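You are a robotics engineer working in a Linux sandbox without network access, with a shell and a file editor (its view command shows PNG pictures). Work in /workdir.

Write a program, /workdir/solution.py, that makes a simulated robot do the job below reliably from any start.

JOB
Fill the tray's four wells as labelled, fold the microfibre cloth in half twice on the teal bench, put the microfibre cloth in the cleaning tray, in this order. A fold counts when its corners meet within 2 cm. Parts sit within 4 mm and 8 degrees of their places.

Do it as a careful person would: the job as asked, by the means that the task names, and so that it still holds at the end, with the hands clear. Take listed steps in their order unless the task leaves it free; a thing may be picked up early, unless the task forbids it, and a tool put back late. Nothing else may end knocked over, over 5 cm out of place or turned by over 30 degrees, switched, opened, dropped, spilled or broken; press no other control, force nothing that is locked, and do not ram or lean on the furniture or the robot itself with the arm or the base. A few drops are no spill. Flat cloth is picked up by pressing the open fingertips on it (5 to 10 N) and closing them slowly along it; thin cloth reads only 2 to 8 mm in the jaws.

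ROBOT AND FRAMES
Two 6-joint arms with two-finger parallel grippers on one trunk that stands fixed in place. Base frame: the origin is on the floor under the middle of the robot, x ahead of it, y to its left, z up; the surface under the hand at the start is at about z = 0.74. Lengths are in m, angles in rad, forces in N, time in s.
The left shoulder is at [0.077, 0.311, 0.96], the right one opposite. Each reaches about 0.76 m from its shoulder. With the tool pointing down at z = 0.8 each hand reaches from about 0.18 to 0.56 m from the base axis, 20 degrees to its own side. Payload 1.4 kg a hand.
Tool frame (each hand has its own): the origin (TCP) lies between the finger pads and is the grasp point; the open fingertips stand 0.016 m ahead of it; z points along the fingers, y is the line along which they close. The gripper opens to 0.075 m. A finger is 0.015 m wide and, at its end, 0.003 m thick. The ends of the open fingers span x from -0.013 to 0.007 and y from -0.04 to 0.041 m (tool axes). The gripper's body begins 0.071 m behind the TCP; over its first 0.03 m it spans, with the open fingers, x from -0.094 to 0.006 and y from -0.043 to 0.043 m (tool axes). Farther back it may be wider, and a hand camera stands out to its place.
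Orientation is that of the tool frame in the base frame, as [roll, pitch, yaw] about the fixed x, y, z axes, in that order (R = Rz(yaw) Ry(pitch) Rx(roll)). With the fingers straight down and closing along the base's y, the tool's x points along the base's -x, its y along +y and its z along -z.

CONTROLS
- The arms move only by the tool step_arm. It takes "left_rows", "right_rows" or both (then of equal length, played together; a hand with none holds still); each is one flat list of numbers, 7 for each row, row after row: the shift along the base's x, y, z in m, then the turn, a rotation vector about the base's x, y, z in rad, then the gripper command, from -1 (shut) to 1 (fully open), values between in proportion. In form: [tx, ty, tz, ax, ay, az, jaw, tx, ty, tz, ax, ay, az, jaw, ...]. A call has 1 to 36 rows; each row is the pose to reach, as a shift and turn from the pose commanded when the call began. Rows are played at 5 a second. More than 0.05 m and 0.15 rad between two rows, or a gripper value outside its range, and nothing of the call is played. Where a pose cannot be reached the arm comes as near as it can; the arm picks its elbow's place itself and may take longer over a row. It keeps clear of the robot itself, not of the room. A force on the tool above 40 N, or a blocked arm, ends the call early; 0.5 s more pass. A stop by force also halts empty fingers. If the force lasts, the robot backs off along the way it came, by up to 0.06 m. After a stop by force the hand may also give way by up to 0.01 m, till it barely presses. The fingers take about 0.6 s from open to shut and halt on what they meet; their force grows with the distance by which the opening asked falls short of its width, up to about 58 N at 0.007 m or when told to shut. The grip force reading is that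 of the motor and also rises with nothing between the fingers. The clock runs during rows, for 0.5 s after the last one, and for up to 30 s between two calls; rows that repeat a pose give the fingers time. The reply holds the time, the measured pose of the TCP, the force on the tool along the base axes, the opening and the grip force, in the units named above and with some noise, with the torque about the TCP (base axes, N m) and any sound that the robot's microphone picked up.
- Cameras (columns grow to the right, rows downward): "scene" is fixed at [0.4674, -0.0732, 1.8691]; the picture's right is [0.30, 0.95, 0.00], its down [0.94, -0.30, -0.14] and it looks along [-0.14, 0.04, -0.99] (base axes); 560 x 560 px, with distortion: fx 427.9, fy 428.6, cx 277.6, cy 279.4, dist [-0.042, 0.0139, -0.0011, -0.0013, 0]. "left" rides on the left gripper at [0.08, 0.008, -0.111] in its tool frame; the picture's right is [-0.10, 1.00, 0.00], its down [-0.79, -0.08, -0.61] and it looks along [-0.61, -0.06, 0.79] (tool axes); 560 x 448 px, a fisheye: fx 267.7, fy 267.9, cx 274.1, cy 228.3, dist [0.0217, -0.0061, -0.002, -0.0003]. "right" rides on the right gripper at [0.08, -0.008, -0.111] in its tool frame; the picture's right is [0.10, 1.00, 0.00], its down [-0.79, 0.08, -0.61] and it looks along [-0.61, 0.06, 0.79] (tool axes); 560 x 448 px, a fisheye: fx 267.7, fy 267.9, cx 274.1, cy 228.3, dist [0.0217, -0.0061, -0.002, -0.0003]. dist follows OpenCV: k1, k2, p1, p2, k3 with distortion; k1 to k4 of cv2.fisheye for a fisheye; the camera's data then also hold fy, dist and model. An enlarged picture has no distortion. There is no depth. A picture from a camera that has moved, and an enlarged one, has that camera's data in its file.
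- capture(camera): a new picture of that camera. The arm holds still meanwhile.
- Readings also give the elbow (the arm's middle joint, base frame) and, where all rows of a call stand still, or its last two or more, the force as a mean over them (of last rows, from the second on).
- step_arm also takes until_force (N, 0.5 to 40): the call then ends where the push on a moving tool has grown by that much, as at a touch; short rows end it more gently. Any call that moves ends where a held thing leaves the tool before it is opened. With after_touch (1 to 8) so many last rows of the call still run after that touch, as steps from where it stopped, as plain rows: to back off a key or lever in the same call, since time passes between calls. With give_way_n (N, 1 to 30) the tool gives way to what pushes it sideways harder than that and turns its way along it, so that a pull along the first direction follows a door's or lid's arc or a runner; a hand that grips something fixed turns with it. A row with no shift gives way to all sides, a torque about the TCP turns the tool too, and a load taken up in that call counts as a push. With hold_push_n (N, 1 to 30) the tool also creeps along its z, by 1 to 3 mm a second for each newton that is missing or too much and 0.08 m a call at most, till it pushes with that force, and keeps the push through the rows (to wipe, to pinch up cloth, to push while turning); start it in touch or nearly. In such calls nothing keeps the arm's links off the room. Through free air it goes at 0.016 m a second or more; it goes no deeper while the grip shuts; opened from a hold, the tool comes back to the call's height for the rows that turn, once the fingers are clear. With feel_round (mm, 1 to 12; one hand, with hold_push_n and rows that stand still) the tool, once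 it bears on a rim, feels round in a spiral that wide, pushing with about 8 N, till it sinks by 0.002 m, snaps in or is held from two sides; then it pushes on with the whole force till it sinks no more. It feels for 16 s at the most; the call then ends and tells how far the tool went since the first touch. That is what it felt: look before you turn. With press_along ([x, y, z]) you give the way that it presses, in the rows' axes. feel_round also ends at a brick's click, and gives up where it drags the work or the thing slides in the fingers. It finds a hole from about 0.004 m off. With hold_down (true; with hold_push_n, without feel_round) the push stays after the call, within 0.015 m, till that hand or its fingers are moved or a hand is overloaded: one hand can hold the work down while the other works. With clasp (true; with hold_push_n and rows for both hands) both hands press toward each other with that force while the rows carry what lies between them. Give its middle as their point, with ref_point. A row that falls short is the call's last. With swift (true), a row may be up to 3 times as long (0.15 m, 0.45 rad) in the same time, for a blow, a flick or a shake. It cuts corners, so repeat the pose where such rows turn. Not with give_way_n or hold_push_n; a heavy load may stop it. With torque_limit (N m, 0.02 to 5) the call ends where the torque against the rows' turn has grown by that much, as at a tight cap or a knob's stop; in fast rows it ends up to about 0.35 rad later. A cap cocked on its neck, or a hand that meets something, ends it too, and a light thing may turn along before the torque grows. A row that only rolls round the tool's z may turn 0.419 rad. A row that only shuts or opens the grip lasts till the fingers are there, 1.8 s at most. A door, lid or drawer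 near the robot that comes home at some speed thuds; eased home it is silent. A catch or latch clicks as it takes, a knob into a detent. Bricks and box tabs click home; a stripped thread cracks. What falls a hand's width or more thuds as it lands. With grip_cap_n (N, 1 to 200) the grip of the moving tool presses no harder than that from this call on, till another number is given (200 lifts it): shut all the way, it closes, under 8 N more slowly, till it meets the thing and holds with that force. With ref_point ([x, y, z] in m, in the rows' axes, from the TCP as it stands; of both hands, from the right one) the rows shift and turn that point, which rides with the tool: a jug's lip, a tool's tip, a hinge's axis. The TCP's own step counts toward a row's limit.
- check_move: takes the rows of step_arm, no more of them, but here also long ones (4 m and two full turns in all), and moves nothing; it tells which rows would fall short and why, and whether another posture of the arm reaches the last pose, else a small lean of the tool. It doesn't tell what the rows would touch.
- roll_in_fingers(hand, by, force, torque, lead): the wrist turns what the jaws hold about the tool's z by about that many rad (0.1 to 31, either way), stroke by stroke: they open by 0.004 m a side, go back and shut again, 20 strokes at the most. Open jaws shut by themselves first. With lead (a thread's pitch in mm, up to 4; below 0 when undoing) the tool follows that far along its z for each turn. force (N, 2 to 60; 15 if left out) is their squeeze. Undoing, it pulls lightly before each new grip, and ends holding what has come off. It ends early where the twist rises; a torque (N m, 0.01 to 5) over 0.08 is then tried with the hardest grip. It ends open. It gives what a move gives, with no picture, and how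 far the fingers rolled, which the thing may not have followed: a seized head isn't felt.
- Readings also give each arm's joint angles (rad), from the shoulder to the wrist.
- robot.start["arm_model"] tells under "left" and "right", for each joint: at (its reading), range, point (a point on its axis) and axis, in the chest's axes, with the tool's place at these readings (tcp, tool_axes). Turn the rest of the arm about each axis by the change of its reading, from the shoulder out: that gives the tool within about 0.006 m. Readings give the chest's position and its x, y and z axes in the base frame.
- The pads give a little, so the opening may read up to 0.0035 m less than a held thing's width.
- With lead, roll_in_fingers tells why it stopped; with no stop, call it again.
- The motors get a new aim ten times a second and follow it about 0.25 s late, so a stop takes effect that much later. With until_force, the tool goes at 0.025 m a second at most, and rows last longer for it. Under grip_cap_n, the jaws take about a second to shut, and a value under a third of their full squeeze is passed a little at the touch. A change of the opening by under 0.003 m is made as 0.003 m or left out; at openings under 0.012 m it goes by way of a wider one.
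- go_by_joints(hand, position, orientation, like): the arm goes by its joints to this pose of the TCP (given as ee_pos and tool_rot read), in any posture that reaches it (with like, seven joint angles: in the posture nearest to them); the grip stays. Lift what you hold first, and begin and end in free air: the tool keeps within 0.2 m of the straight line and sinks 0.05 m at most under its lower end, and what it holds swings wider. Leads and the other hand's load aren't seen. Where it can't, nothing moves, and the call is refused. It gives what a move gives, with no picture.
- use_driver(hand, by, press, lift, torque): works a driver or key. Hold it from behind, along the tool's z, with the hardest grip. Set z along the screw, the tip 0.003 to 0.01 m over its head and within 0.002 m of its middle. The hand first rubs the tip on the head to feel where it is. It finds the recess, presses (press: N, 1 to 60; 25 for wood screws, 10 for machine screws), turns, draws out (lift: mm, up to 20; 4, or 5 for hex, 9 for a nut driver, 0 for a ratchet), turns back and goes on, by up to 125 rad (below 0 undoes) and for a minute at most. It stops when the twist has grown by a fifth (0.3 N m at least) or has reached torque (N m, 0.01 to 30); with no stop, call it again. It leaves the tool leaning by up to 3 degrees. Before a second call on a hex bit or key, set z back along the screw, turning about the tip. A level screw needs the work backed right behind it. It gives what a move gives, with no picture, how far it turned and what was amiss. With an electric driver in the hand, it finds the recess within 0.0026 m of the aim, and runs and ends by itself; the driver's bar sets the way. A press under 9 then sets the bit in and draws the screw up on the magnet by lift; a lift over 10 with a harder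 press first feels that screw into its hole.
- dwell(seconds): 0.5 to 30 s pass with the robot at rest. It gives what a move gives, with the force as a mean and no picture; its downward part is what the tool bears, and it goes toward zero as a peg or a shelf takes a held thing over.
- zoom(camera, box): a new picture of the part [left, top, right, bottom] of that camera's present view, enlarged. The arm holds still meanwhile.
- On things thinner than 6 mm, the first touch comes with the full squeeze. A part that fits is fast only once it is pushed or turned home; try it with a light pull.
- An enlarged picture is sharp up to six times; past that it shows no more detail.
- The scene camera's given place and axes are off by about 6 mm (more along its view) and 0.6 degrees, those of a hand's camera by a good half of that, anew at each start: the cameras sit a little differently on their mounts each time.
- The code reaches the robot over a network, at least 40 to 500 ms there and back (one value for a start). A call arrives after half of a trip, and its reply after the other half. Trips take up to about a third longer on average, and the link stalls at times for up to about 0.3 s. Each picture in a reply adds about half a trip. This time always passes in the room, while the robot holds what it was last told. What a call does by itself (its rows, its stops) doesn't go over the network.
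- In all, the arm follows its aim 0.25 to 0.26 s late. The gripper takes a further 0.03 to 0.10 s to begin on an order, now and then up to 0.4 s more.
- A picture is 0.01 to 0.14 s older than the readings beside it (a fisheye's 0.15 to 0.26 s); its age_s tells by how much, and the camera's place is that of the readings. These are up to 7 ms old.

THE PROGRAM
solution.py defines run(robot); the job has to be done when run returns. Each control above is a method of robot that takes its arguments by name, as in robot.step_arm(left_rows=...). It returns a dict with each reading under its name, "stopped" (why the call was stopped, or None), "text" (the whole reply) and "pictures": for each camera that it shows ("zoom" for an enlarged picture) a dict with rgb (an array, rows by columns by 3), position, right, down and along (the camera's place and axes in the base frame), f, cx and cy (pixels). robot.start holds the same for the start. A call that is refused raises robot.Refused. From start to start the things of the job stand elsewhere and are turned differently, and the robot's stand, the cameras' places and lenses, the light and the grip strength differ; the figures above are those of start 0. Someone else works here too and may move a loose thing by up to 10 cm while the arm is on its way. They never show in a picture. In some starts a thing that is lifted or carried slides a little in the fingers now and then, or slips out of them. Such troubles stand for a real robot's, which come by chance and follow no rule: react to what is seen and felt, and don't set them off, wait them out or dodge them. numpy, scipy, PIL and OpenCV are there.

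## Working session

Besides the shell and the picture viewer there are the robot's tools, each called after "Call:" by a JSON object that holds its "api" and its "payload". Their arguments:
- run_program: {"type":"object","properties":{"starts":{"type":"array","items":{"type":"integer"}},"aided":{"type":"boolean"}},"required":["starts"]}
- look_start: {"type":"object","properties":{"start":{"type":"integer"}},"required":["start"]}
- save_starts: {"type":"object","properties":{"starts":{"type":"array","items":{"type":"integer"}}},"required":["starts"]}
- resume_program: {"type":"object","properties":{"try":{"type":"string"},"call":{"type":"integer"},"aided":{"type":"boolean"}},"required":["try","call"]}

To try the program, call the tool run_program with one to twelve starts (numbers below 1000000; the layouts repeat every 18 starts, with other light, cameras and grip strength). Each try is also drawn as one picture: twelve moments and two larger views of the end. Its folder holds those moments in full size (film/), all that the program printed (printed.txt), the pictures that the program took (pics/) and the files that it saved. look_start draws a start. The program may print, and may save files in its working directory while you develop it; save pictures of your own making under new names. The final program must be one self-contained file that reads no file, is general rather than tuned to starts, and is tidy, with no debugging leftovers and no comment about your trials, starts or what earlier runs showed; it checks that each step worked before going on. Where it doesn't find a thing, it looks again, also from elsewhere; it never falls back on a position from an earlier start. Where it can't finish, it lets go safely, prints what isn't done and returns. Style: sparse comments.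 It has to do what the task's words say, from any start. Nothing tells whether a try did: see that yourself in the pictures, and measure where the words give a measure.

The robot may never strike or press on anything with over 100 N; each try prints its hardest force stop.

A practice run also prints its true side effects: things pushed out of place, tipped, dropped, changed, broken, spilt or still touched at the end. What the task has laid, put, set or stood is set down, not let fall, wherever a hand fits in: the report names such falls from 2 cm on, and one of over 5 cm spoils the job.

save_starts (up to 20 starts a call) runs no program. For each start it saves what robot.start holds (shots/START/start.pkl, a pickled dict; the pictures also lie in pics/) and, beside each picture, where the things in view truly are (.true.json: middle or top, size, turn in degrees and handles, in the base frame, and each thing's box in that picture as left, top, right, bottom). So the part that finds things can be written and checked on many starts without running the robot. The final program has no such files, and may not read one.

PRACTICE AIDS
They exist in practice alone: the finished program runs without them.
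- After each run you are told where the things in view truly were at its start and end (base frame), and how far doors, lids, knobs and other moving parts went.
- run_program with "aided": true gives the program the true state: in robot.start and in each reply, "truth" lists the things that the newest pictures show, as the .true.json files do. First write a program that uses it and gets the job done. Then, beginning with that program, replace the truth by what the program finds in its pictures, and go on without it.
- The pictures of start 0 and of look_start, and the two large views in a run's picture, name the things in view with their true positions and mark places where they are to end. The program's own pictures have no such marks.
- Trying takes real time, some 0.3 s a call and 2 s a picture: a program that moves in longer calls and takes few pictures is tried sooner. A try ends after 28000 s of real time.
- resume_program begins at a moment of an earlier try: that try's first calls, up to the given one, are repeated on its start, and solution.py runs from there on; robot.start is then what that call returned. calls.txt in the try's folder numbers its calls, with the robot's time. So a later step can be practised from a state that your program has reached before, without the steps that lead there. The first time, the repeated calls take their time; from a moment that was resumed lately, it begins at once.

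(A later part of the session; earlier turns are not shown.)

```bash
cd /workdir && ls src && wc -l src/* && cat build.sh && cat src/70_fold.py
```

```text
10_base.py
20_cam.py
30_arm.py
40_fit.py
45_things.py
50_room.py
55_wells.py
60_sheet.py
70_fold.py
80_run.py
   144 src/10_base.py
   192 src/20_cam.py
   465 src/30_arm.py
   155 src/40_fit.py
   153 src/45_things.py
   114 src/50_room.py
   423 src/55_wells.py
    87 src/60_sheet.py
   631 src/70_fold.py
    32 src/80_run.py
  2396 total
#!/bin/bash
cd /workdir
join() { for f in "$@"; do sed -e :a -e '/^\n*$/{$d;N;ba' -e '}' $f | sed '/./,$!d'; echo; echo; done; }
(join src/10_base.py; echo "from harness import say,save,checkpoint,truth,dump,cloth_truth,corners,rel,tell,Spy,traceback"; join src/[2-8]*.py) > core.py
join src/[1-8]*.py | grep -v '#dev$' | sed -e :a -e '/^\n*$/{$d;N;ba' -e '}' > final.py
# ---------------------------------------------------------------- handling the cloth

SIDE = 0.317
LAYER = 0.0013
WIDE = 0.074
STRIP_HEADING = 1.19
VARIANT = dict(top=0.007)


def left_of(ahead):
    return heading(ahead + np.pi / 2)


def toe(R):
    """From the TCP to the fingertips' lowest point."""
    return R @ [np.clip(0.0015 - 0.08 * R[2, 0], -0.004, 0.007), 0.0, 0.0155]


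def fingertips(arm):
    p, R = arm.pose()
    return p + toe(R)


def bear_on(rig, poses, force):
    """Lower hands to poses at which the fingertips touch, and push; returns the aims that do so."""
    aims = {}
    for arm, (p, R) in poses.items():
        steps = arm.aims(line(arm.state(), (p, R, arm.jaw), 0.006))
        push = arm.strain(-force * UP)
        aims[arm] = steps + [(steps[-1][0] + push * min(1, k / 3), arm.jaw) for k in range(1, 6)]
    rig.send(aims, free=False, grip_cap_n=200)
    say('bore',*[np.round((arm.pose()[0]-p)*1e3) for arm,(p,R) in poses.items()]) #dev
    return {arm: steps[-1][0] for arm, steps in aims.items()}


def land(rig, sheet, spots, jaw, force):
    """Press the fingertips on spots of a sheet, given with the hands' rotations."""
    poses = {arm: (spot - toe(R), R) for arm, (spot, R) in spots.items()}
    rig.swing({arm: (at(p, 0.85), R, jaw) for arm, (p, R) in poses.items()})
    for arm in poses:
        rig.look(arm)
    rig.play({arm: route([arm.state(), (p + 0.035 * UP, R, jaw)]) + line((p + 0.035 * UP, R, jaw), (p + 0.014 * UP, R, jaw), 0.008)
              for arm, (p, R) in poses.items()})
    say('land',*[np.round((arm.pose()[0]-p)*1e3) for arm,(p,R) in poses.items()]) #dev
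    rig.settle({arm: (p + 0.011 * UP, R) for arm, (p, R) in poses.items()}, 0.0012, 3)
    sheet.check_unmoved()
    return bear_on(rig, poses, force)


def gather(rig, aims, pace, wait=None):
    """Close the fingers slowly while they push; a stop drops the push, so it is put back."""
    for _ in range(5):
        starts = {arm: arm.opening + 3 * pace * (arm is wait) for arm in aims}
        count = int(max(starts.values()) / pace) + 5
        if not rig.send({arm: [(aim, float(np.clip(starts[arm] - k * pace, 0, arm.opening))) for k in range(count)]
                         for arm, aim in aims.items()}, free=False):
            return
        wait = None


def unpinch(rig, arms):
    """Open pinches while they push on the bench, which spreads the gathered cloth again."""
    aims = bear_on(rig, {arm: (at(fingertips(arm), BENCH + LAYER) - toe(R), R) for arm in arms for R in [arm.pose()[1]]}, 5)
    for _ in range(3):
        if not rig.send({arm: [(aim, min(WIDE, arm.opening + 0.008 * k)) for k in range(1, 12)] for arm, aim in aims.items()}, free=False):
            break
    rig.rise(*arms)


def work_fingers(rig, arm, pin, R, jaw, force):
    """Bring the pushing fingers slowly to an opening, while the left one stays on its spot."""
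    push = arm.strain(-force * UP)
    for _ in range(4):
        jaws = [*np.linspace(arm.opening, jaw, int(abs(arm.opening - jaw) / 0.004) + 2)[1:], jaw, jaw, jaw, jaw]
        aims = arm.aims([(pin - toe(R) - width / 2 * R[:, 1], R, width) for width in jaws])
        if not rig.send({arm: [(aim + push, width) for aim, width in aims]}, free=False):
            return


def holding(arm, layers=1):
    return 0.0008 * layers < arm.opening < 0.016


def eased(arm, path):
    """A path with the hand turned as little as its reach needs."""
    nudges = [np.zeros(3)] + [size * way for size in (0.04, 0.08, 0.14) for way in np.vstack([np.eye(3), -np.eye(3)])[::-1]]
    turn, poses = np.eye(3), []
    for p, R, jaw in path:
        turn = next((rot(n) @ turn for n in nudges if reaches(arm, [(p, rot(n) @ turn @ R, jaw)], 0)), turn)
        poses.append((p, turn @ R, jaw))
    return poses


def follow(rig, paths, rest=1):
    return rig.play({arm: eased(arm, path) for arm, path in paths.items()}, rest=rest)


class Grip:
    """Hands on one edge of the cloth, moved as one through stations.

    A station is the fingertips' middle, the cloth's heading and the fingers' lean along it.
    """

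    def __init__(self, rig, arms, ahead):
        self.rig, self.arms = rig, arms
        middle, back = np.mean([fingertips(arm) for arm in arms], axis=0), rot(-ahead * UP)
        self.seats = {arm: (back @ (arm.pose()[0] - middle), back @ arm.pose()[1]) for arm in arms}
        self.station = np.r_[middle, ahead, 0.0]

    def poses(self, station):
        turns = {arm: rot(station[3] * UP) @ rot([0, -station[4] * (0.7 if arm.side > 0 else 1), 0]) for arm in self.arms}
        return {arm: (station[:3] + turns[arm] @ p, turns[arm] @ R, 0.0) for arm, (p, R) in self.seats.items()}

    def reaches(self, station):
        return all(reaches(arm, [pose], 0.006) for arm, pose in self.poses(station).items())

    def carry(self, stations, step=0.02):
        """Go through stations, leaning more where the reach needs it."""
        rows = [self.station]
        for goal in stations:
            change = goal - rows[-1]
            count = int(max(norm(change[:3]) / step, np.abs(change[3:5]).max() / 0.07)) + 1
            rows += list(rows[-1] + change * np.arange(1, count + 1)[:, None] / count)
        rows = np.array(rows[1:])
        for row in rows:
            while not self.reaches(row) and row[4] < 1.1:
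                row[4] += 0.05
        apart = np.abs(np.arange(len(rows))[:, None] - np.arange(len(rows)))
        rows[:, 4] = (rows[:, 4] - 0.07 * apart).max(1)
        stop = self.rig.play({arm: [self.poses(row)[arm] for row in rows] for arm in self.arms})
        self.station = rows[-1]
        self.check(stop)

    def swerve(self, middle, ahead):
        """Draw the edge round to a new middle and heading while the hands keep their own."""
        paths = {arm: [] for arm in self.arms}
        for arm, (p, R, _) in self.poses(self.station).items():
            tips = p + toe(R) - self.station[:3]
            for s in np.arange(1, 21) / 20:
                turned = rot(s * (ahead - self.station[3]) * UP) @ tips
                paths[arm].append((p + s * (middle - self.station[:3]) + turned - tips, R, 0.0))
        self.station[3] = ahead
        self.check(follow(self.rig, paths))

    def check(self, stop):
        if stop and stop != 'out of reach':
            raise Trouble(stop)
        if not all(holding(arm) for arm in self.arms):
            raise Trouble('the cloth is not in the hand')

    def let_go(self, jaw):
        opened = {arm: (p + jaw / 2 * abs(R[2, 1]) * UP, R, jaw) for arm in self.arms for p, R in [arm.pose()]}
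        if follow(self.rig, {arm: line(arm.state(), pose, rows=4) for arm, pose in opened.items()}, rest=2):
            self.rig.grip({arm: jaw for arm in self.arms})
        paths = {}
        for arm, (p, R, _) in opened.items():
            clear = p - 0.03 * R[:, 2] - 0.02 * heading(self.station[3])
            paths[arm] = route([arm.state(), (clear, R, jaw), (clear + [0, 0.04 * (arm.side > 0), 0.08], R, jaw)], step=0.012)
        follow(self.rig, paths)


def upright(arm, spot, yaw=None):
    """The hand's rotation that reaches a spot with the least lean."""
    out = unit(at(spot - arm.shoulder, 0))
    leans = [rot(lean * np.cross(out, UP)) @ tool(bearing(out) if yaw is None else yaw) for lean in (0.12, 0.3, 0.5, 0.7)]
    return next((R for R in leans if reaches(arm, [(spot + h * UP, R, 0) for h in (0.015, 0.11)], 0.015)), leans[-1])


def slide(rig, sheet, strokes):
    """Press on a sheet and drag it; a stroke holds the fingertips' first and last place and the hand's rotation."""
    land(rig, sheet, {arm: (spot, R) for arm, (spot, _, R) in strokes.items()}, 0.0, 5)
    aims = {}
    for arm, (_, goal, R) in strokes.items():
        steps = arm.aims(line(arm.state(), (at(goal, fingertips(arm)[2]) - toe(R), R, 0.0), 0.008, 0.06))
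        push = arm.strain(-5 * UP)
        aims[arm] = [(aim + push, 0.0) for aim, _ in steps + steps[-1:] * 2]
    rig.send(aims, free=False)
    rig.rise(*strokes)


def draw_near(room, sheet):
    """Slide the open cloth with two fingertips to where both hands reach its sides."""
    goal = np.array([0.45, np.clip(sheet.centre[1], room.tray.p[1] + 0.31, 0.08), 0])
    shift, strokes = at(goal - sheet.centre, 0), {}
    for arm, corner in zip(room.rig.arms, sheet.corners):
        spots = at(corner - 0.03 * arm.side * sheet.across, BENCH + LAYER) + np.arange(0.03, 0.2, 0.005)[:, None] * sheet.along
        spot = next((p for p in spots if room.margin(p + shift) > 0.02 and (p + shift)[0] > 0.29), spots[-1])
        strokes[arm] = spot, spot + shift + 0.007 * unit(shift), upright(arm, spot)
    slide(room.rig, sheet, strokes)


def spread(rig, sheet, centre, ahead):
    """Pull a sheet's ends apart, so that it lies round a centre and faces a heading."""
    ends = sheet.corners[[0, 3]].mean(0), sheet.corners[[1, 2]].mean(0)
    way, strokes = unit(ends[0] - ends[1]), {}
    for arm, end in zip(rig.arms, ends):
        for inset in np.arange(0.03, 0.14, 0.015):
            spot = at(end - arm.side * inset * way, BENCH + 2 * LAYER)
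            goal = at(centre + arm.side * (SIDE / 2 + 0.008 - inset) * left_of(ahead), spot[2])
            R = upright(arm, max(spot, goal, key=lambda p: norm(p - arm.shoulder)), min(ahead - 0.3, 0.95) if arm is rig.left else None)
            if reaches(arm, [(p + h * UP, R, 0) for p in (spot, goal) for h in (0.015, 0.11)], 0.01):
                strokes[arm] = spot, goal, R
                break
    if not strokes:
        raise OutOfReach('no hand reaches the cloth')
    slide(rig, sheet, strokes)


def smooth(rig, sheet):
    """Pull the open cloth's shorter diagonal straight."""
    near_left, near_right, far_right, far_left = sheet.corners
    ends = min((near_left, far_right), (far_left, near_right), key=lambda pair: norm(pair[0] - pair[1]))
    way, slack, strokes = unit(ends[0] - ends[1]), np.sqrt(2) * SIDE - norm(ends[0] - ends[1]), {}
    for arm, end in zip(rig.arms, ends):
        pull = arm.side * (slack / 2 + 0.008) * way
        spots = at(end, BENCH + LAYER) - np.arange(0.04, 0.16, 0.01)[:, None] * arm.side * way
        spot = next((p for p in spots if norm((p + pull - arm.shoulder)[:2]) < 0.6 and (p + pull)[0] > 0.29), spots[-1])
        strokes[arm] = spot, spot + pull, upright(arm, max(spot, spot + pull, key=lambda p: norm(p - arm.shoulder)))
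    slide(rig, sheet, strokes)


def first_pinches(rig, sheet):
    ahead = bearing(sheet.along)
    return {arm: (at(ends.mean(0) - arm.side * 0.022 * sheet.across, BENCH + LAYER), tool(ahead - arm.side * np.pi / 2, tilt))
            for arm, ends, tilt in zip(rig.arms, (sheet.corners[[0, 3]], sheet.corners[[1, 2]]), (-0.03, 0.14))}


def within_reach(room, sheet):
    return all(reaches(arm, [(spot + h * UP, R, 0) for h in (0.016, 0.12)], 0.012)
               and room.hand_clearance([(spot - toe(R) + 0.002 * UP, R, WIDE)]) > 0.005
               for arm, (spot, R) in first_pinches(room.rig, sheet).items())


def first_fold(room, sheet):
    """Pinch the middle line at both ends, lift it and lay the two halves down together."""
    rig = room.rig
    gather(rig, land(rig, sheet, first_pinches(rig, sheet), WIDE, 8), 0.005, wait=rig.right)
    say('pinched',*[round(a.opening*1e3,1) for a in rig.arms]) #dev
    if not all(holding(arm, 3) for arm in rig.arms):
        unpinch(rig, rig.arms)
        raise Trouble('the fingers slipped on the cloth')
    grip = Grip(rig, rig.arms, bearing(sheet.along))
    grip.carry([grip.station + [0, 0, 0.15, 0, 0]], 0.015)
    lay_first(room, grip)


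def strip_place(room):
    """Where the once-folded cloth is to lie."""
    return np.array([0.472, np.clip(room.tray.p[1] + 0.34, 0.045, 0.08), BENCH])


def lay_first(room, grip):
    end = strip_place(room) - [0.06, 0.005, 0]
    lay = [np.r_[end + run * heading(0.8) + height * UP, 0.8, 0.65]
           for run, height in ((0.2, 0.155), (0.195, 0.128), (0.12, 0.103), (0, 0.014))]
    grip.carry(lay[:1])
    grip.carry(lay[1:], 0.012)
    grip.swerve(end + [0.04, -0.04, 0.012], STRIP_HEADING)
    grip.let_go(0.03)


def flat(ahead):
    """The left hand on its side, to close on an edge that runs along the heading ahead."""
    return rot(ahead * UP) @ rot([-1.05, 0, 0]) @ DOWN


def blade(p, R, jaw):
    """The pose that has the lower finger's leading corner at a point."""
    return p - R @ [0.008, jaw / 2, 0.017], R, jaw


def unthread(arm, tip, out):
    """The way that draws the lower finger out from under the cloth."""
    _, R, jaw = start = arm.state()
    return route([start, blade(tip + 0.035 * out, R, jaw), blade(tip + 0.05 * out + 0.08 * UP, R, jaw)], step=0.012)


def open_edge(rig, strip):
    """The strip's open edge as the scene camera shows it, from its left corner to its right, bridged where hidden."""
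    view = rig.overhead(strip.frame)
    rings = outlines(view, BENCH + 0.002)
    if not rings:
        raise Trouble('the cloth is not to be seen')
    left, right = (sharp_corner(max(rings, key=lambda ring: (ring @ way).max()), way)
                   for way in (strip.along + 0.7 * strip.across, strip.along - 0.7 * strip.across))
    points, way = np.vstack(rings), unit(right - left)
    beside_bench = sample(ndimage.binary_dilation(teal(view.rgb), iterations=3).astype(np.float32), view.project(points)) > 0.5
    run, out = (points - left) @ way, (points - left) @ np.cross(UP, way)
    length = norm(right - left)
    seen = beside_bench & (out > -0.004) & (run > 0.004) & (run < length - 0.004)
    runs = np.linspace(0, length, 300)
    outs = np.full(len(runs), -1.0)
    np.maximum.at(outs, np.searchsorted(runs, run[seen]), out[seen])
    outs[[0, -1]] = 0
    outs = np.interp(runs, runs[outs > -1], outs[outs > -1])
    return left + runs[:, None] * way + outs[:, None] * np.cross(UP, way)


def face_edge(rig, middle, ahead):
    """Bring the left camera in front of the open edge."""
    arm = rig.left
    for turn in ahead + np.arange(0, 1, 0.05):
        pose = at(middle, 0.82) + 0.09 * left_of(turn), tool(turn - np.pi / 2, 0.7), OPEN
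        if reaches(arm, [pose], 0.01):
            rig.swing({arm: pose})
            rig.look(arm)
            return
    raise OutOfReach('the left hand cannot reach the open edge')


def edge_in_space(rig, edge):
< truncated lines 339-362 >
...%d crest %.1f apex %d high %d clear %d'%(self.span*1e3,self.crest*1e3,run[heights.argmax()]*1e3,self.height*1e3,self.headroom*1e3)) #dev

    def is_even(self, leeway):
        """Only a low arch at the middle has both layers' middles over one another."""
        return abs(self.crest - 0.002) < 0.007 + leeway and self.span > SIDE - 0.044 - 3 * leeway


class SecondGrip(Grip):
    """The right hand's pinch on the folded edge and the left hand's clamp on the open one.

    The pinch has drawn a loop into the jaws, so the clamp leads it by that much, at the station's last angle from above.
    """

    LOOP = 0.033

    def __init__(self, rig, ahead, span):
        self.rig, self.arms, self.span = rig, rig.arms, span
        self.turns = [rot(-ahead * UP) @ arm.pose()[1] for arm in rig.arms]
        self.station = np.r_[fingertips(rig.right) + (span / 2 - 0.012) * left_of(ahead), ahead, 0.0, 0.0]

    def poses(self, station):
        middle, (ahead, lean, swing) = station[:3], station[3:]
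        left, right = (rot(ahead * UP) @ rot([0, -share * lean, 0]) @ R for share, R in zip((0.3, 1), self.turns))
        half = self.span / 2 * left_of(ahead)
        lead = self.LOOP * (np.cos(swing) * UP - np.sin(swing) * heading(ahead))
        tips = rot(ahead * UP) @ rot([0, -lean, 0]) @ toe(self.turns[1])
        return {self.rig.left: blade(middle + half + lead, left, 0.0), self.rig.right: (middle - half - tips, right, 0.0)}

    def let_go(self, jaw):
        left, right = self.arms
        (p, R), (q, Q) = left.pose(), right.pose()
        tip, out, back = p + R @ [0.008, 0, 0.017], left_of(self.station[3] - 0.1), -heading(self.station[3])
        q = q + jaw / 2 * abs(Q[2, 1]) * UP
        follow(self.rig, {left: line(left.state(), blade(tip, R, 0.016), rows=4),
                          right: line(right.state(), (q, Q, jaw), rows=4)}, rest=2)
        q = q - 0.03 * Q[:, 2] + 0.02 * back
        follow(self.rig, {left: unthread(left, tip, out),
                          right: route([right.state(), (q, Q, jaw), (q + 0.01 * back + 0.08 * UP, Q, jaw)], step=0.012)})


def start_ruck(rig, strip):
    """Push up a small ruck in the open edge, so that both layers will arch as one."""
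    arm, way = rig.left, unit(strip.corners[2] - strip.corners[3])
    spot = at(strip.corners[2:].mean(0) + 0.007 * way - 0.018 * strip.along, BENCH + 2 * LAYER)
    R = tool(bearing(way) - np.pi / 2, 0.1)
    aim = land(rig, strip, {arm: (spot, R)}, 0.048, 8)[arm]
    rig.send({arm: [(aim, jaw) for jaw in (0.045, 0.042, 0.04, 0.04, 0.04, 0.04)]}, free=False)
    rig.move(arm, arm.pose()[0] + 0.04 * UP, R, step=0.008)
    rig.park(arm)


def pinch_fold(rig, strip, beyond):
    """Pinch the folded edge, a little beyond its middle."""
    spot = at(strip.centre - (strip.depth / 2 - 0.02) * strip.along - beyond * strip.across, BENCH + 2 * LAYER)
    gather(rig, land(rig, strip, {rig.right: (spot, tool(bearing(strip.along), 0.6))}, WIDE, 9), 0.012)
    say('pinched',round(rig.right.opening*1e3,1),'aim %.1f'%(beyond*1e3)) #dev


def raise_arch(rig, strip, leeway):
    """Lift the pinch until the open edge arches enough for a finger, or arches badly."""
    arm = rig.right
    p, R = arm.pose()
    for height in np.arange(0.032, 0.075, 0.0035):
        if rig.move(arm, p + height * UP, R, 0.0, step=0.008) or not holding(arm, 3):
            raise Trouble('the fingers missed the cloth')
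        rig.park(rig.left)
        edge = open_edge(rig, strip)
        say('lift',round(height*1e3),int(norm(edge[-1]-edge[0])*1e3)) #dev
        if norm(edge[-1] - edge[0]) < SIDE - 0.03:
            face_edge(rig, strip.centre + strip.depth / 2 * strip.along, bearing(-strip.across))
            arch = Arch(edge_in_space(rig, edge))
            if rig.robot.truth: say('  true',np.round((corners(rig)[[3,0,2,1]]-arch.spot)@heading(arch.ahead)*1e3)) #dev
            if arch.headroom > 0.012 or arch.height > 0.025 and not arch.is_even(leeway):
                return arch
    raise Trouble('the open edge does not rise')


def clamp_edge(rig, strip, arch, leeway):
    """Clamp both layers of the open edge at its middle, and lift them."""
    arm, spot = rig.left, at(arch.spot, BENCH + 0.005)
    for turn in arch.ahead + np.arange(0, 0.9, 0.03):
        R, into = flat(turn), -left_of(turn)
        if reaches(arm, [blade(spot + z * UP + run * into, R, WIDE) for z in (0, 0.06) for run in (-0.04, 0.02)], 0.003):
            break
    else:
        raise OutOfReach('the left hand cannot reach the open edge')
    rig.swing({arm: blade(spot - 0.035 * into + 0.05 * UP, R, WIDE)})
    rig.move(arm, *blade(spot - 0.025 * into + 0.004 * UP, R, WIDE), step=0.015)
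    rig.settle({arm: blade(spot - 0.015 * into, R, WIDE)}, 0.001, 3)
    rig.move(arm, *blade(spot + 0.016 * into, R, WIDE), step=0.006)
    top = arch.spot + 0.016 * into
    rig.move(arm, *blade(top, R, WIDE), step=0.006)
    for _ in range(3):
        jaw = arm.opening
        if not rig.play({arm: [blade(top, R, jaw * max(0, 1 - k / 8)) for k in range(1, 11)]}, free=False):
            break
    rig.move(arm, *blade(at(top, max(top[2] + 0.015, BENCH + 0.06)), R, 0.0), step=0.008)
    if arm.opening < 0.002:
        raise Trouble('the fingers missed the open edge')
    edge, (p, R) = open_edge(rig, strip), arm.pose()
    chord = edge[-1] - edge[0]
    off = (edge[0] + chord / 2 - p - R @ [0.008, 0, 0.001]) @ unit(chord) - 0.003
    say('level off %.1f chord %d open %.1f'%(off*1e3,norm(chord)*1e3,arm.opening*1e3),rig.robot.truth and np.round((corners(rig)[[3,0,2,1]]-p-R@[0.008,0,0.001])@unit(chord)*1e3)) #dev
    if rig.robot.truth: v=rig.overhead(edge[0]+0.05*circle(4)); save(v,'lv'); dump('level',v,edge); save(rig.look(arm,p+0.035*np.vstack([np.eye(3),-np.eye(3)])),'cl') #dev
    if norm(chord) > 0.235 and abs(off) > 0.009 + leeway:
        raise Trouble('the clamp is not on the middle of the open edge')


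def let_down(rig):
    """Lower what the hands hold to the bench, open them and draw them back."""
    low = [arm for arm in rig.arms if arm.pose()[0][2] < BENCH + 0.2]
    shut = [arm for arm in low if arm.jaw < 0.01]
    lying = [arm for arm in low if abs(arm.pose()[1][2, 1]) > 0.5]
    try:
        if shut:
            drops = {arm: max(0.0, fingertips(arm)[2] - BENCH - 0.012) for arm in shut}
            follow(rig, {arm: line(arm.state(), (arm.pose()[0] - drop * UP, arm.pose()[1], arm.jaw), 0.012)
                         for arm, drop in drops.items()})
        for arm in lying:
            p, R = arm.pose()
            tip, out, jaw = p + R @ [0.008, arm.opening / 2, 0.017], -unit(at(R[:, 2], 0)), max(arm.jaw, 0.018)
            follow(rig, {arm: line(arm.state(), blade(tip, R, jaw), rows=4)}, rest=2)
            follow(rig, {arm: unthread(arm, tip, out)})
        pinching = [arm for arm in shut if arm not in lying and holding(arm)]
        if pinching:
            unpinch(rig, pinching)
    except OutOfReach:
        rig.grip({arm: max(arm.jaw, 0.03) for arm in low})


@contextlib.contextmanager
def attempt(rig):
    """A step on the cloth; if it fails, the cloth is laid down for another try."""
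    try:
        yield
    except (Trouble, ValueError) as trouble:
        print(f'Trying again: {trouble}.')
        say('AGAIN',trouble,traceback.format_exc()[-500:] if not isinstance(trouble,Trouble) else '') #dev
        let_down(rig)


def fold_once(room):
    rig, smoothings = room.rig, 0
    for _ in range(12):
        sheet = Sheet(rig)
        tell('sheet',sheet) #dev
        if sheet.folds():
            return
        with attempt(rig):
            if norm(sheet.corners - np.roll(sheet.corners, 1, 0)).min() < SIDE - 0.021 - 0.004 * smoothings:
                smoothings += 1
                smooth(rig, sheet)
            elif within_reach(room, sheet):
                first_fold(room, sheet)
            else:
                draw_near(room, sheet)
    raise Trouble('the first fold does not come about')


def beyond(value, slack, most):
    """What a number or vector has beyond some slack, up to a limit."""
    size = np.linalg.norm(value)
    return value * np.clip(size - slack, 0, most) / (size + 1e-12)


def straightened(room):
    """The folded cloth, pulled straight in its place if it is still a strip."""
    for tries_left in range(4, -1, -1):
        strip = Sheet(room.rig, STRIP_HEADING)
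        tell('strip',strip) #dev
        near_left, near_right, far_right, far_left = strip.corners
        straight = min(norm(far_left - far_right), norm(near_left - near_right) + 0.008) > SIDE - 0.012
        shift, turn = at(strip_place(room) - strip.centre, 0), STRIP_HEADING - bearing(strip.along)
        if strip.folds() == 2 or not tries_left or straight and norm(shift) < 0.035 and abs(turn) < 0.25:
            return strip
        with attempt(room.rig):
            spread(room.rig, strip, strip.centre + beyond(shift, 0.012, 0.06), bearing(strip.along) + beyond(turn, 0.12, 0.3))


def lay_second(room, grip):
    """Level the two grips, lift the strip and lay its halves down together."""
    room.rig.play({arm: line(arm.state(), pose, 0.01, rows=6) for arm, pose in grip.poses(grip.station).items()})
    ends = np.array([0.34, 0.06, BENCH]) + np.arange(0, 0.06, 0.002)[:, None] * X
    end = next((p for p in ends if room.margin(p) > 0.052), ends[-1])
    grip.carry([np.r_[at(grip.station, BENCH + 0.15), grip.station[3:]]], 0.015)
    lay = [np.r_[end + run * X + height * UP, 0, lean, swing] for run, height, lean, swing in
           ((0.245, 0.15, 0.1, 0), (0.245, 0.112, 0.1, 0), (0.16, 0.088, 0.2, 0.1), (0.09, 0.055, 0.45, 0.7),
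            (0.04, 0.018, 0.75, 1.35), (0, 0.012, 0.8, 1.45))]
    grip.carry(lay[:2])
    if room.rig.robot.truth: cloth_truth(room.rig,0,True); p,R=room.rig.left.pose(); say('hang',np.round((corners(room.rig)-p-R@[0.008,0,0.001])*1e3).astype(int).T.tolist(),np.round((corners(room.rig)[:,2]-BENCH)*1e3)) #dev
    grip.carry(lay[2:], 0.012)
    grip.let_go(0.036)


def fold_again(room):
    """Lift the strip by the middles of both long edges; a try that would fold it askew is broken off."""
    rig, aim = room.rig, 0.0
    strip = straightened(room)
    checkpoint((room,strip),rig,'f1') #dev
    for leeway in (0, 0, 0, 0, 0, 0.001, 0.002, 0.004, 0.008, 0.02):
        if strip.folds() != 1:
            break
        with attempt(rig):
            start_ruck(rig, strip)
            pinch_fold(rig, strip, aim)
            arch = raise_arch(rig, strip, leeway)
            if not arch.is_even(leeway):
                aim = np.clip(aim - 0.4 * arch.crest, -0.005, 0.005)
                raise Trouble('the open edge does not arch evenly')
            clamp_edge(rig, strip, arch, leeway)
            lay_second(room, SecondGrip(rig, arch.ahead, strip.depth - 0.039))
        strip = straightened(room)
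    if strip.folds() != 2:
        raise Trouble('the second fold does not come about')


# ---------------------------------------------------------------- the cloth into the tray

def tow_path(room, start, ahead):
    """The right hand's way into the basin, turning as the packet trails behind it."""
    come = (start - room.tray.p) @ room.tray.R[:, 1]
    stations = [start, start + 0.022 * UP - 0.012 * heading(ahead)]
    stations += [room.tray.place(Tray.BASIN + [x, y, z]) for x, y, z in
                 ((-0.015, 0.135, 0.036), (-0.015, 0.06, 0.033), (-0.002, -0.03, 0.02), (0.008, -0.079, 0.005)) if y < come]
    tail, path = at(start, 0) + 0.11 * heading(ahead), []
    for p, _, _ in route([(station, DOWN, 0) for station in stations], step=0.008):
        way, out = unit(tail - at(p, 0)), unit(at(p - room.rig.right.shoulder, 0))
        tail = at(p, 0) + 0.11 * way
        R = rot(0.15 * np.cross(out, UP)) @ tool(min(bearing(way), bearing(out) + 1.9))
        path.append((p - toe(R), R, 0.0))
    return path


def tow_into_tray(room, packet):
    """Pinch the packet at its last fold, gathering only its closed side, and draw it over the rim into the basin.

    Returns the heading from that fold to the packet's open end.
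    """
    rig, arm, ahead = room.rig, room.rig.right, bearing(packet.along)
    along, across = np.array([packet.along, packet.across]) @ (packet.points - packet.centre).T
    nose = np.percentile(along[(np.abs(across + 0.015) < 0.035) & (along < 0)], 70)
    side = across[along < nose + 0.03].min()
    pin = at(packet.centre + (nose + 0.014) * packet.along + (side + WIDE - 0.005) * packet.across, BENCH + 0.003)
    R = rot(0.05 * packet.along) @ tool(ahead, 0.15)
    land(rig, packet, {arm: (pin - WIDE / 2 * R[:, 1], R)}, WIDE, 9)
    work_fingers(rig, arm, pin, R, 0.0, 9)
    say('took %.1f'%(arm.opening*1e3),rig.robot.truth and cloth_truth(rig,ahead,True,'took')) #dev
    if arm.opening > 0.002:
        rig.play({arm: tow_path(room, fingertips(arm), ahead)})
        pin, R = at(fingertips(arm), BENCH + Tray.FLOOR + 0.003), arm.pose()[1]
        if holding(arm):
            bear_on(rig, {arm: (pin - toe(R), R)}, 5)
    if holding(arm):
        work_fingers(rig, arm, pin, R, 0.06, 5)
    rig.move(arm, arm.pose()[0] + 0.08 * UP, step=0.01)
    return yaw_tilt(R)[0]


def overhang(room, packet):
    """The shift that would bring the packet wholly into the basin, or into its middle if it is too big."""
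    local = ((packet.points - room.tray.place(Tray.BASIN)) @ room.tray.R)[:, :2]
    low, high = local.min(0), local.max(0)
    say('extent',np.round(low*1e3),np.round(high*1e3)) #dev
    sticks_out = np.maximum(high, -low) > Tray.HALF[1] - 0.001
    return room.tray.R[:, :2] @ (-(low + high) / 2 * sticks_out)


def tuck_in(room, packet, shift):
    """Press on the packet and slide it farther into the basin."""
    arm, tray = room.rig.right, room.tray
    spot, goal = (tray.place(Tray.BASIN + np.clip(at((p - tray.place(Tray.BASIN)) @ tray.R, 0.006), -0.065, 0.065))
                  for p in (packet.centre, packet.centre + 1.15 * shift))
    for yaw in (1.2, 0.6, 0.0):
        R = upright(arm, spot, yaw)
        poses = [(p + h * UP - toe(R), R, 0.0) for p in (spot, goal) for h in (0, 0.05, 0.1)]
        if reaches(arm, poses) and room.clearance(np.vstack([p + hand_points(0) @ R.T for p, _, _ in poses]), tray) > 0.015:
            return slide(room.rig, packet, {arm: (spot, goal, R)})
    raise OutOfReach('the right hand cannot reach into the basin')


def stow_cloth(room):
    rig, ahead = room.rig, 0.15
    for tries_left in range(6, -1, -1):
        with contextlib.suppress(Trouble):
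            room.find_tray()
        packet = Sheet(rig, ahead, BENCH + 0.006)
        tell('packet',packet) #dev
        shift = overhang(room, packet)
        if norm(shift) < 0.02:
            return
        if not tries_left:
            raise Trouble('the cloth does not go into the basin')
        with attempt(rig):
            if norm(shift) > 0.07:
                ahead = tow_into_tray(room, packet)
            else:
                tuck_in(room, packet, shift)
```

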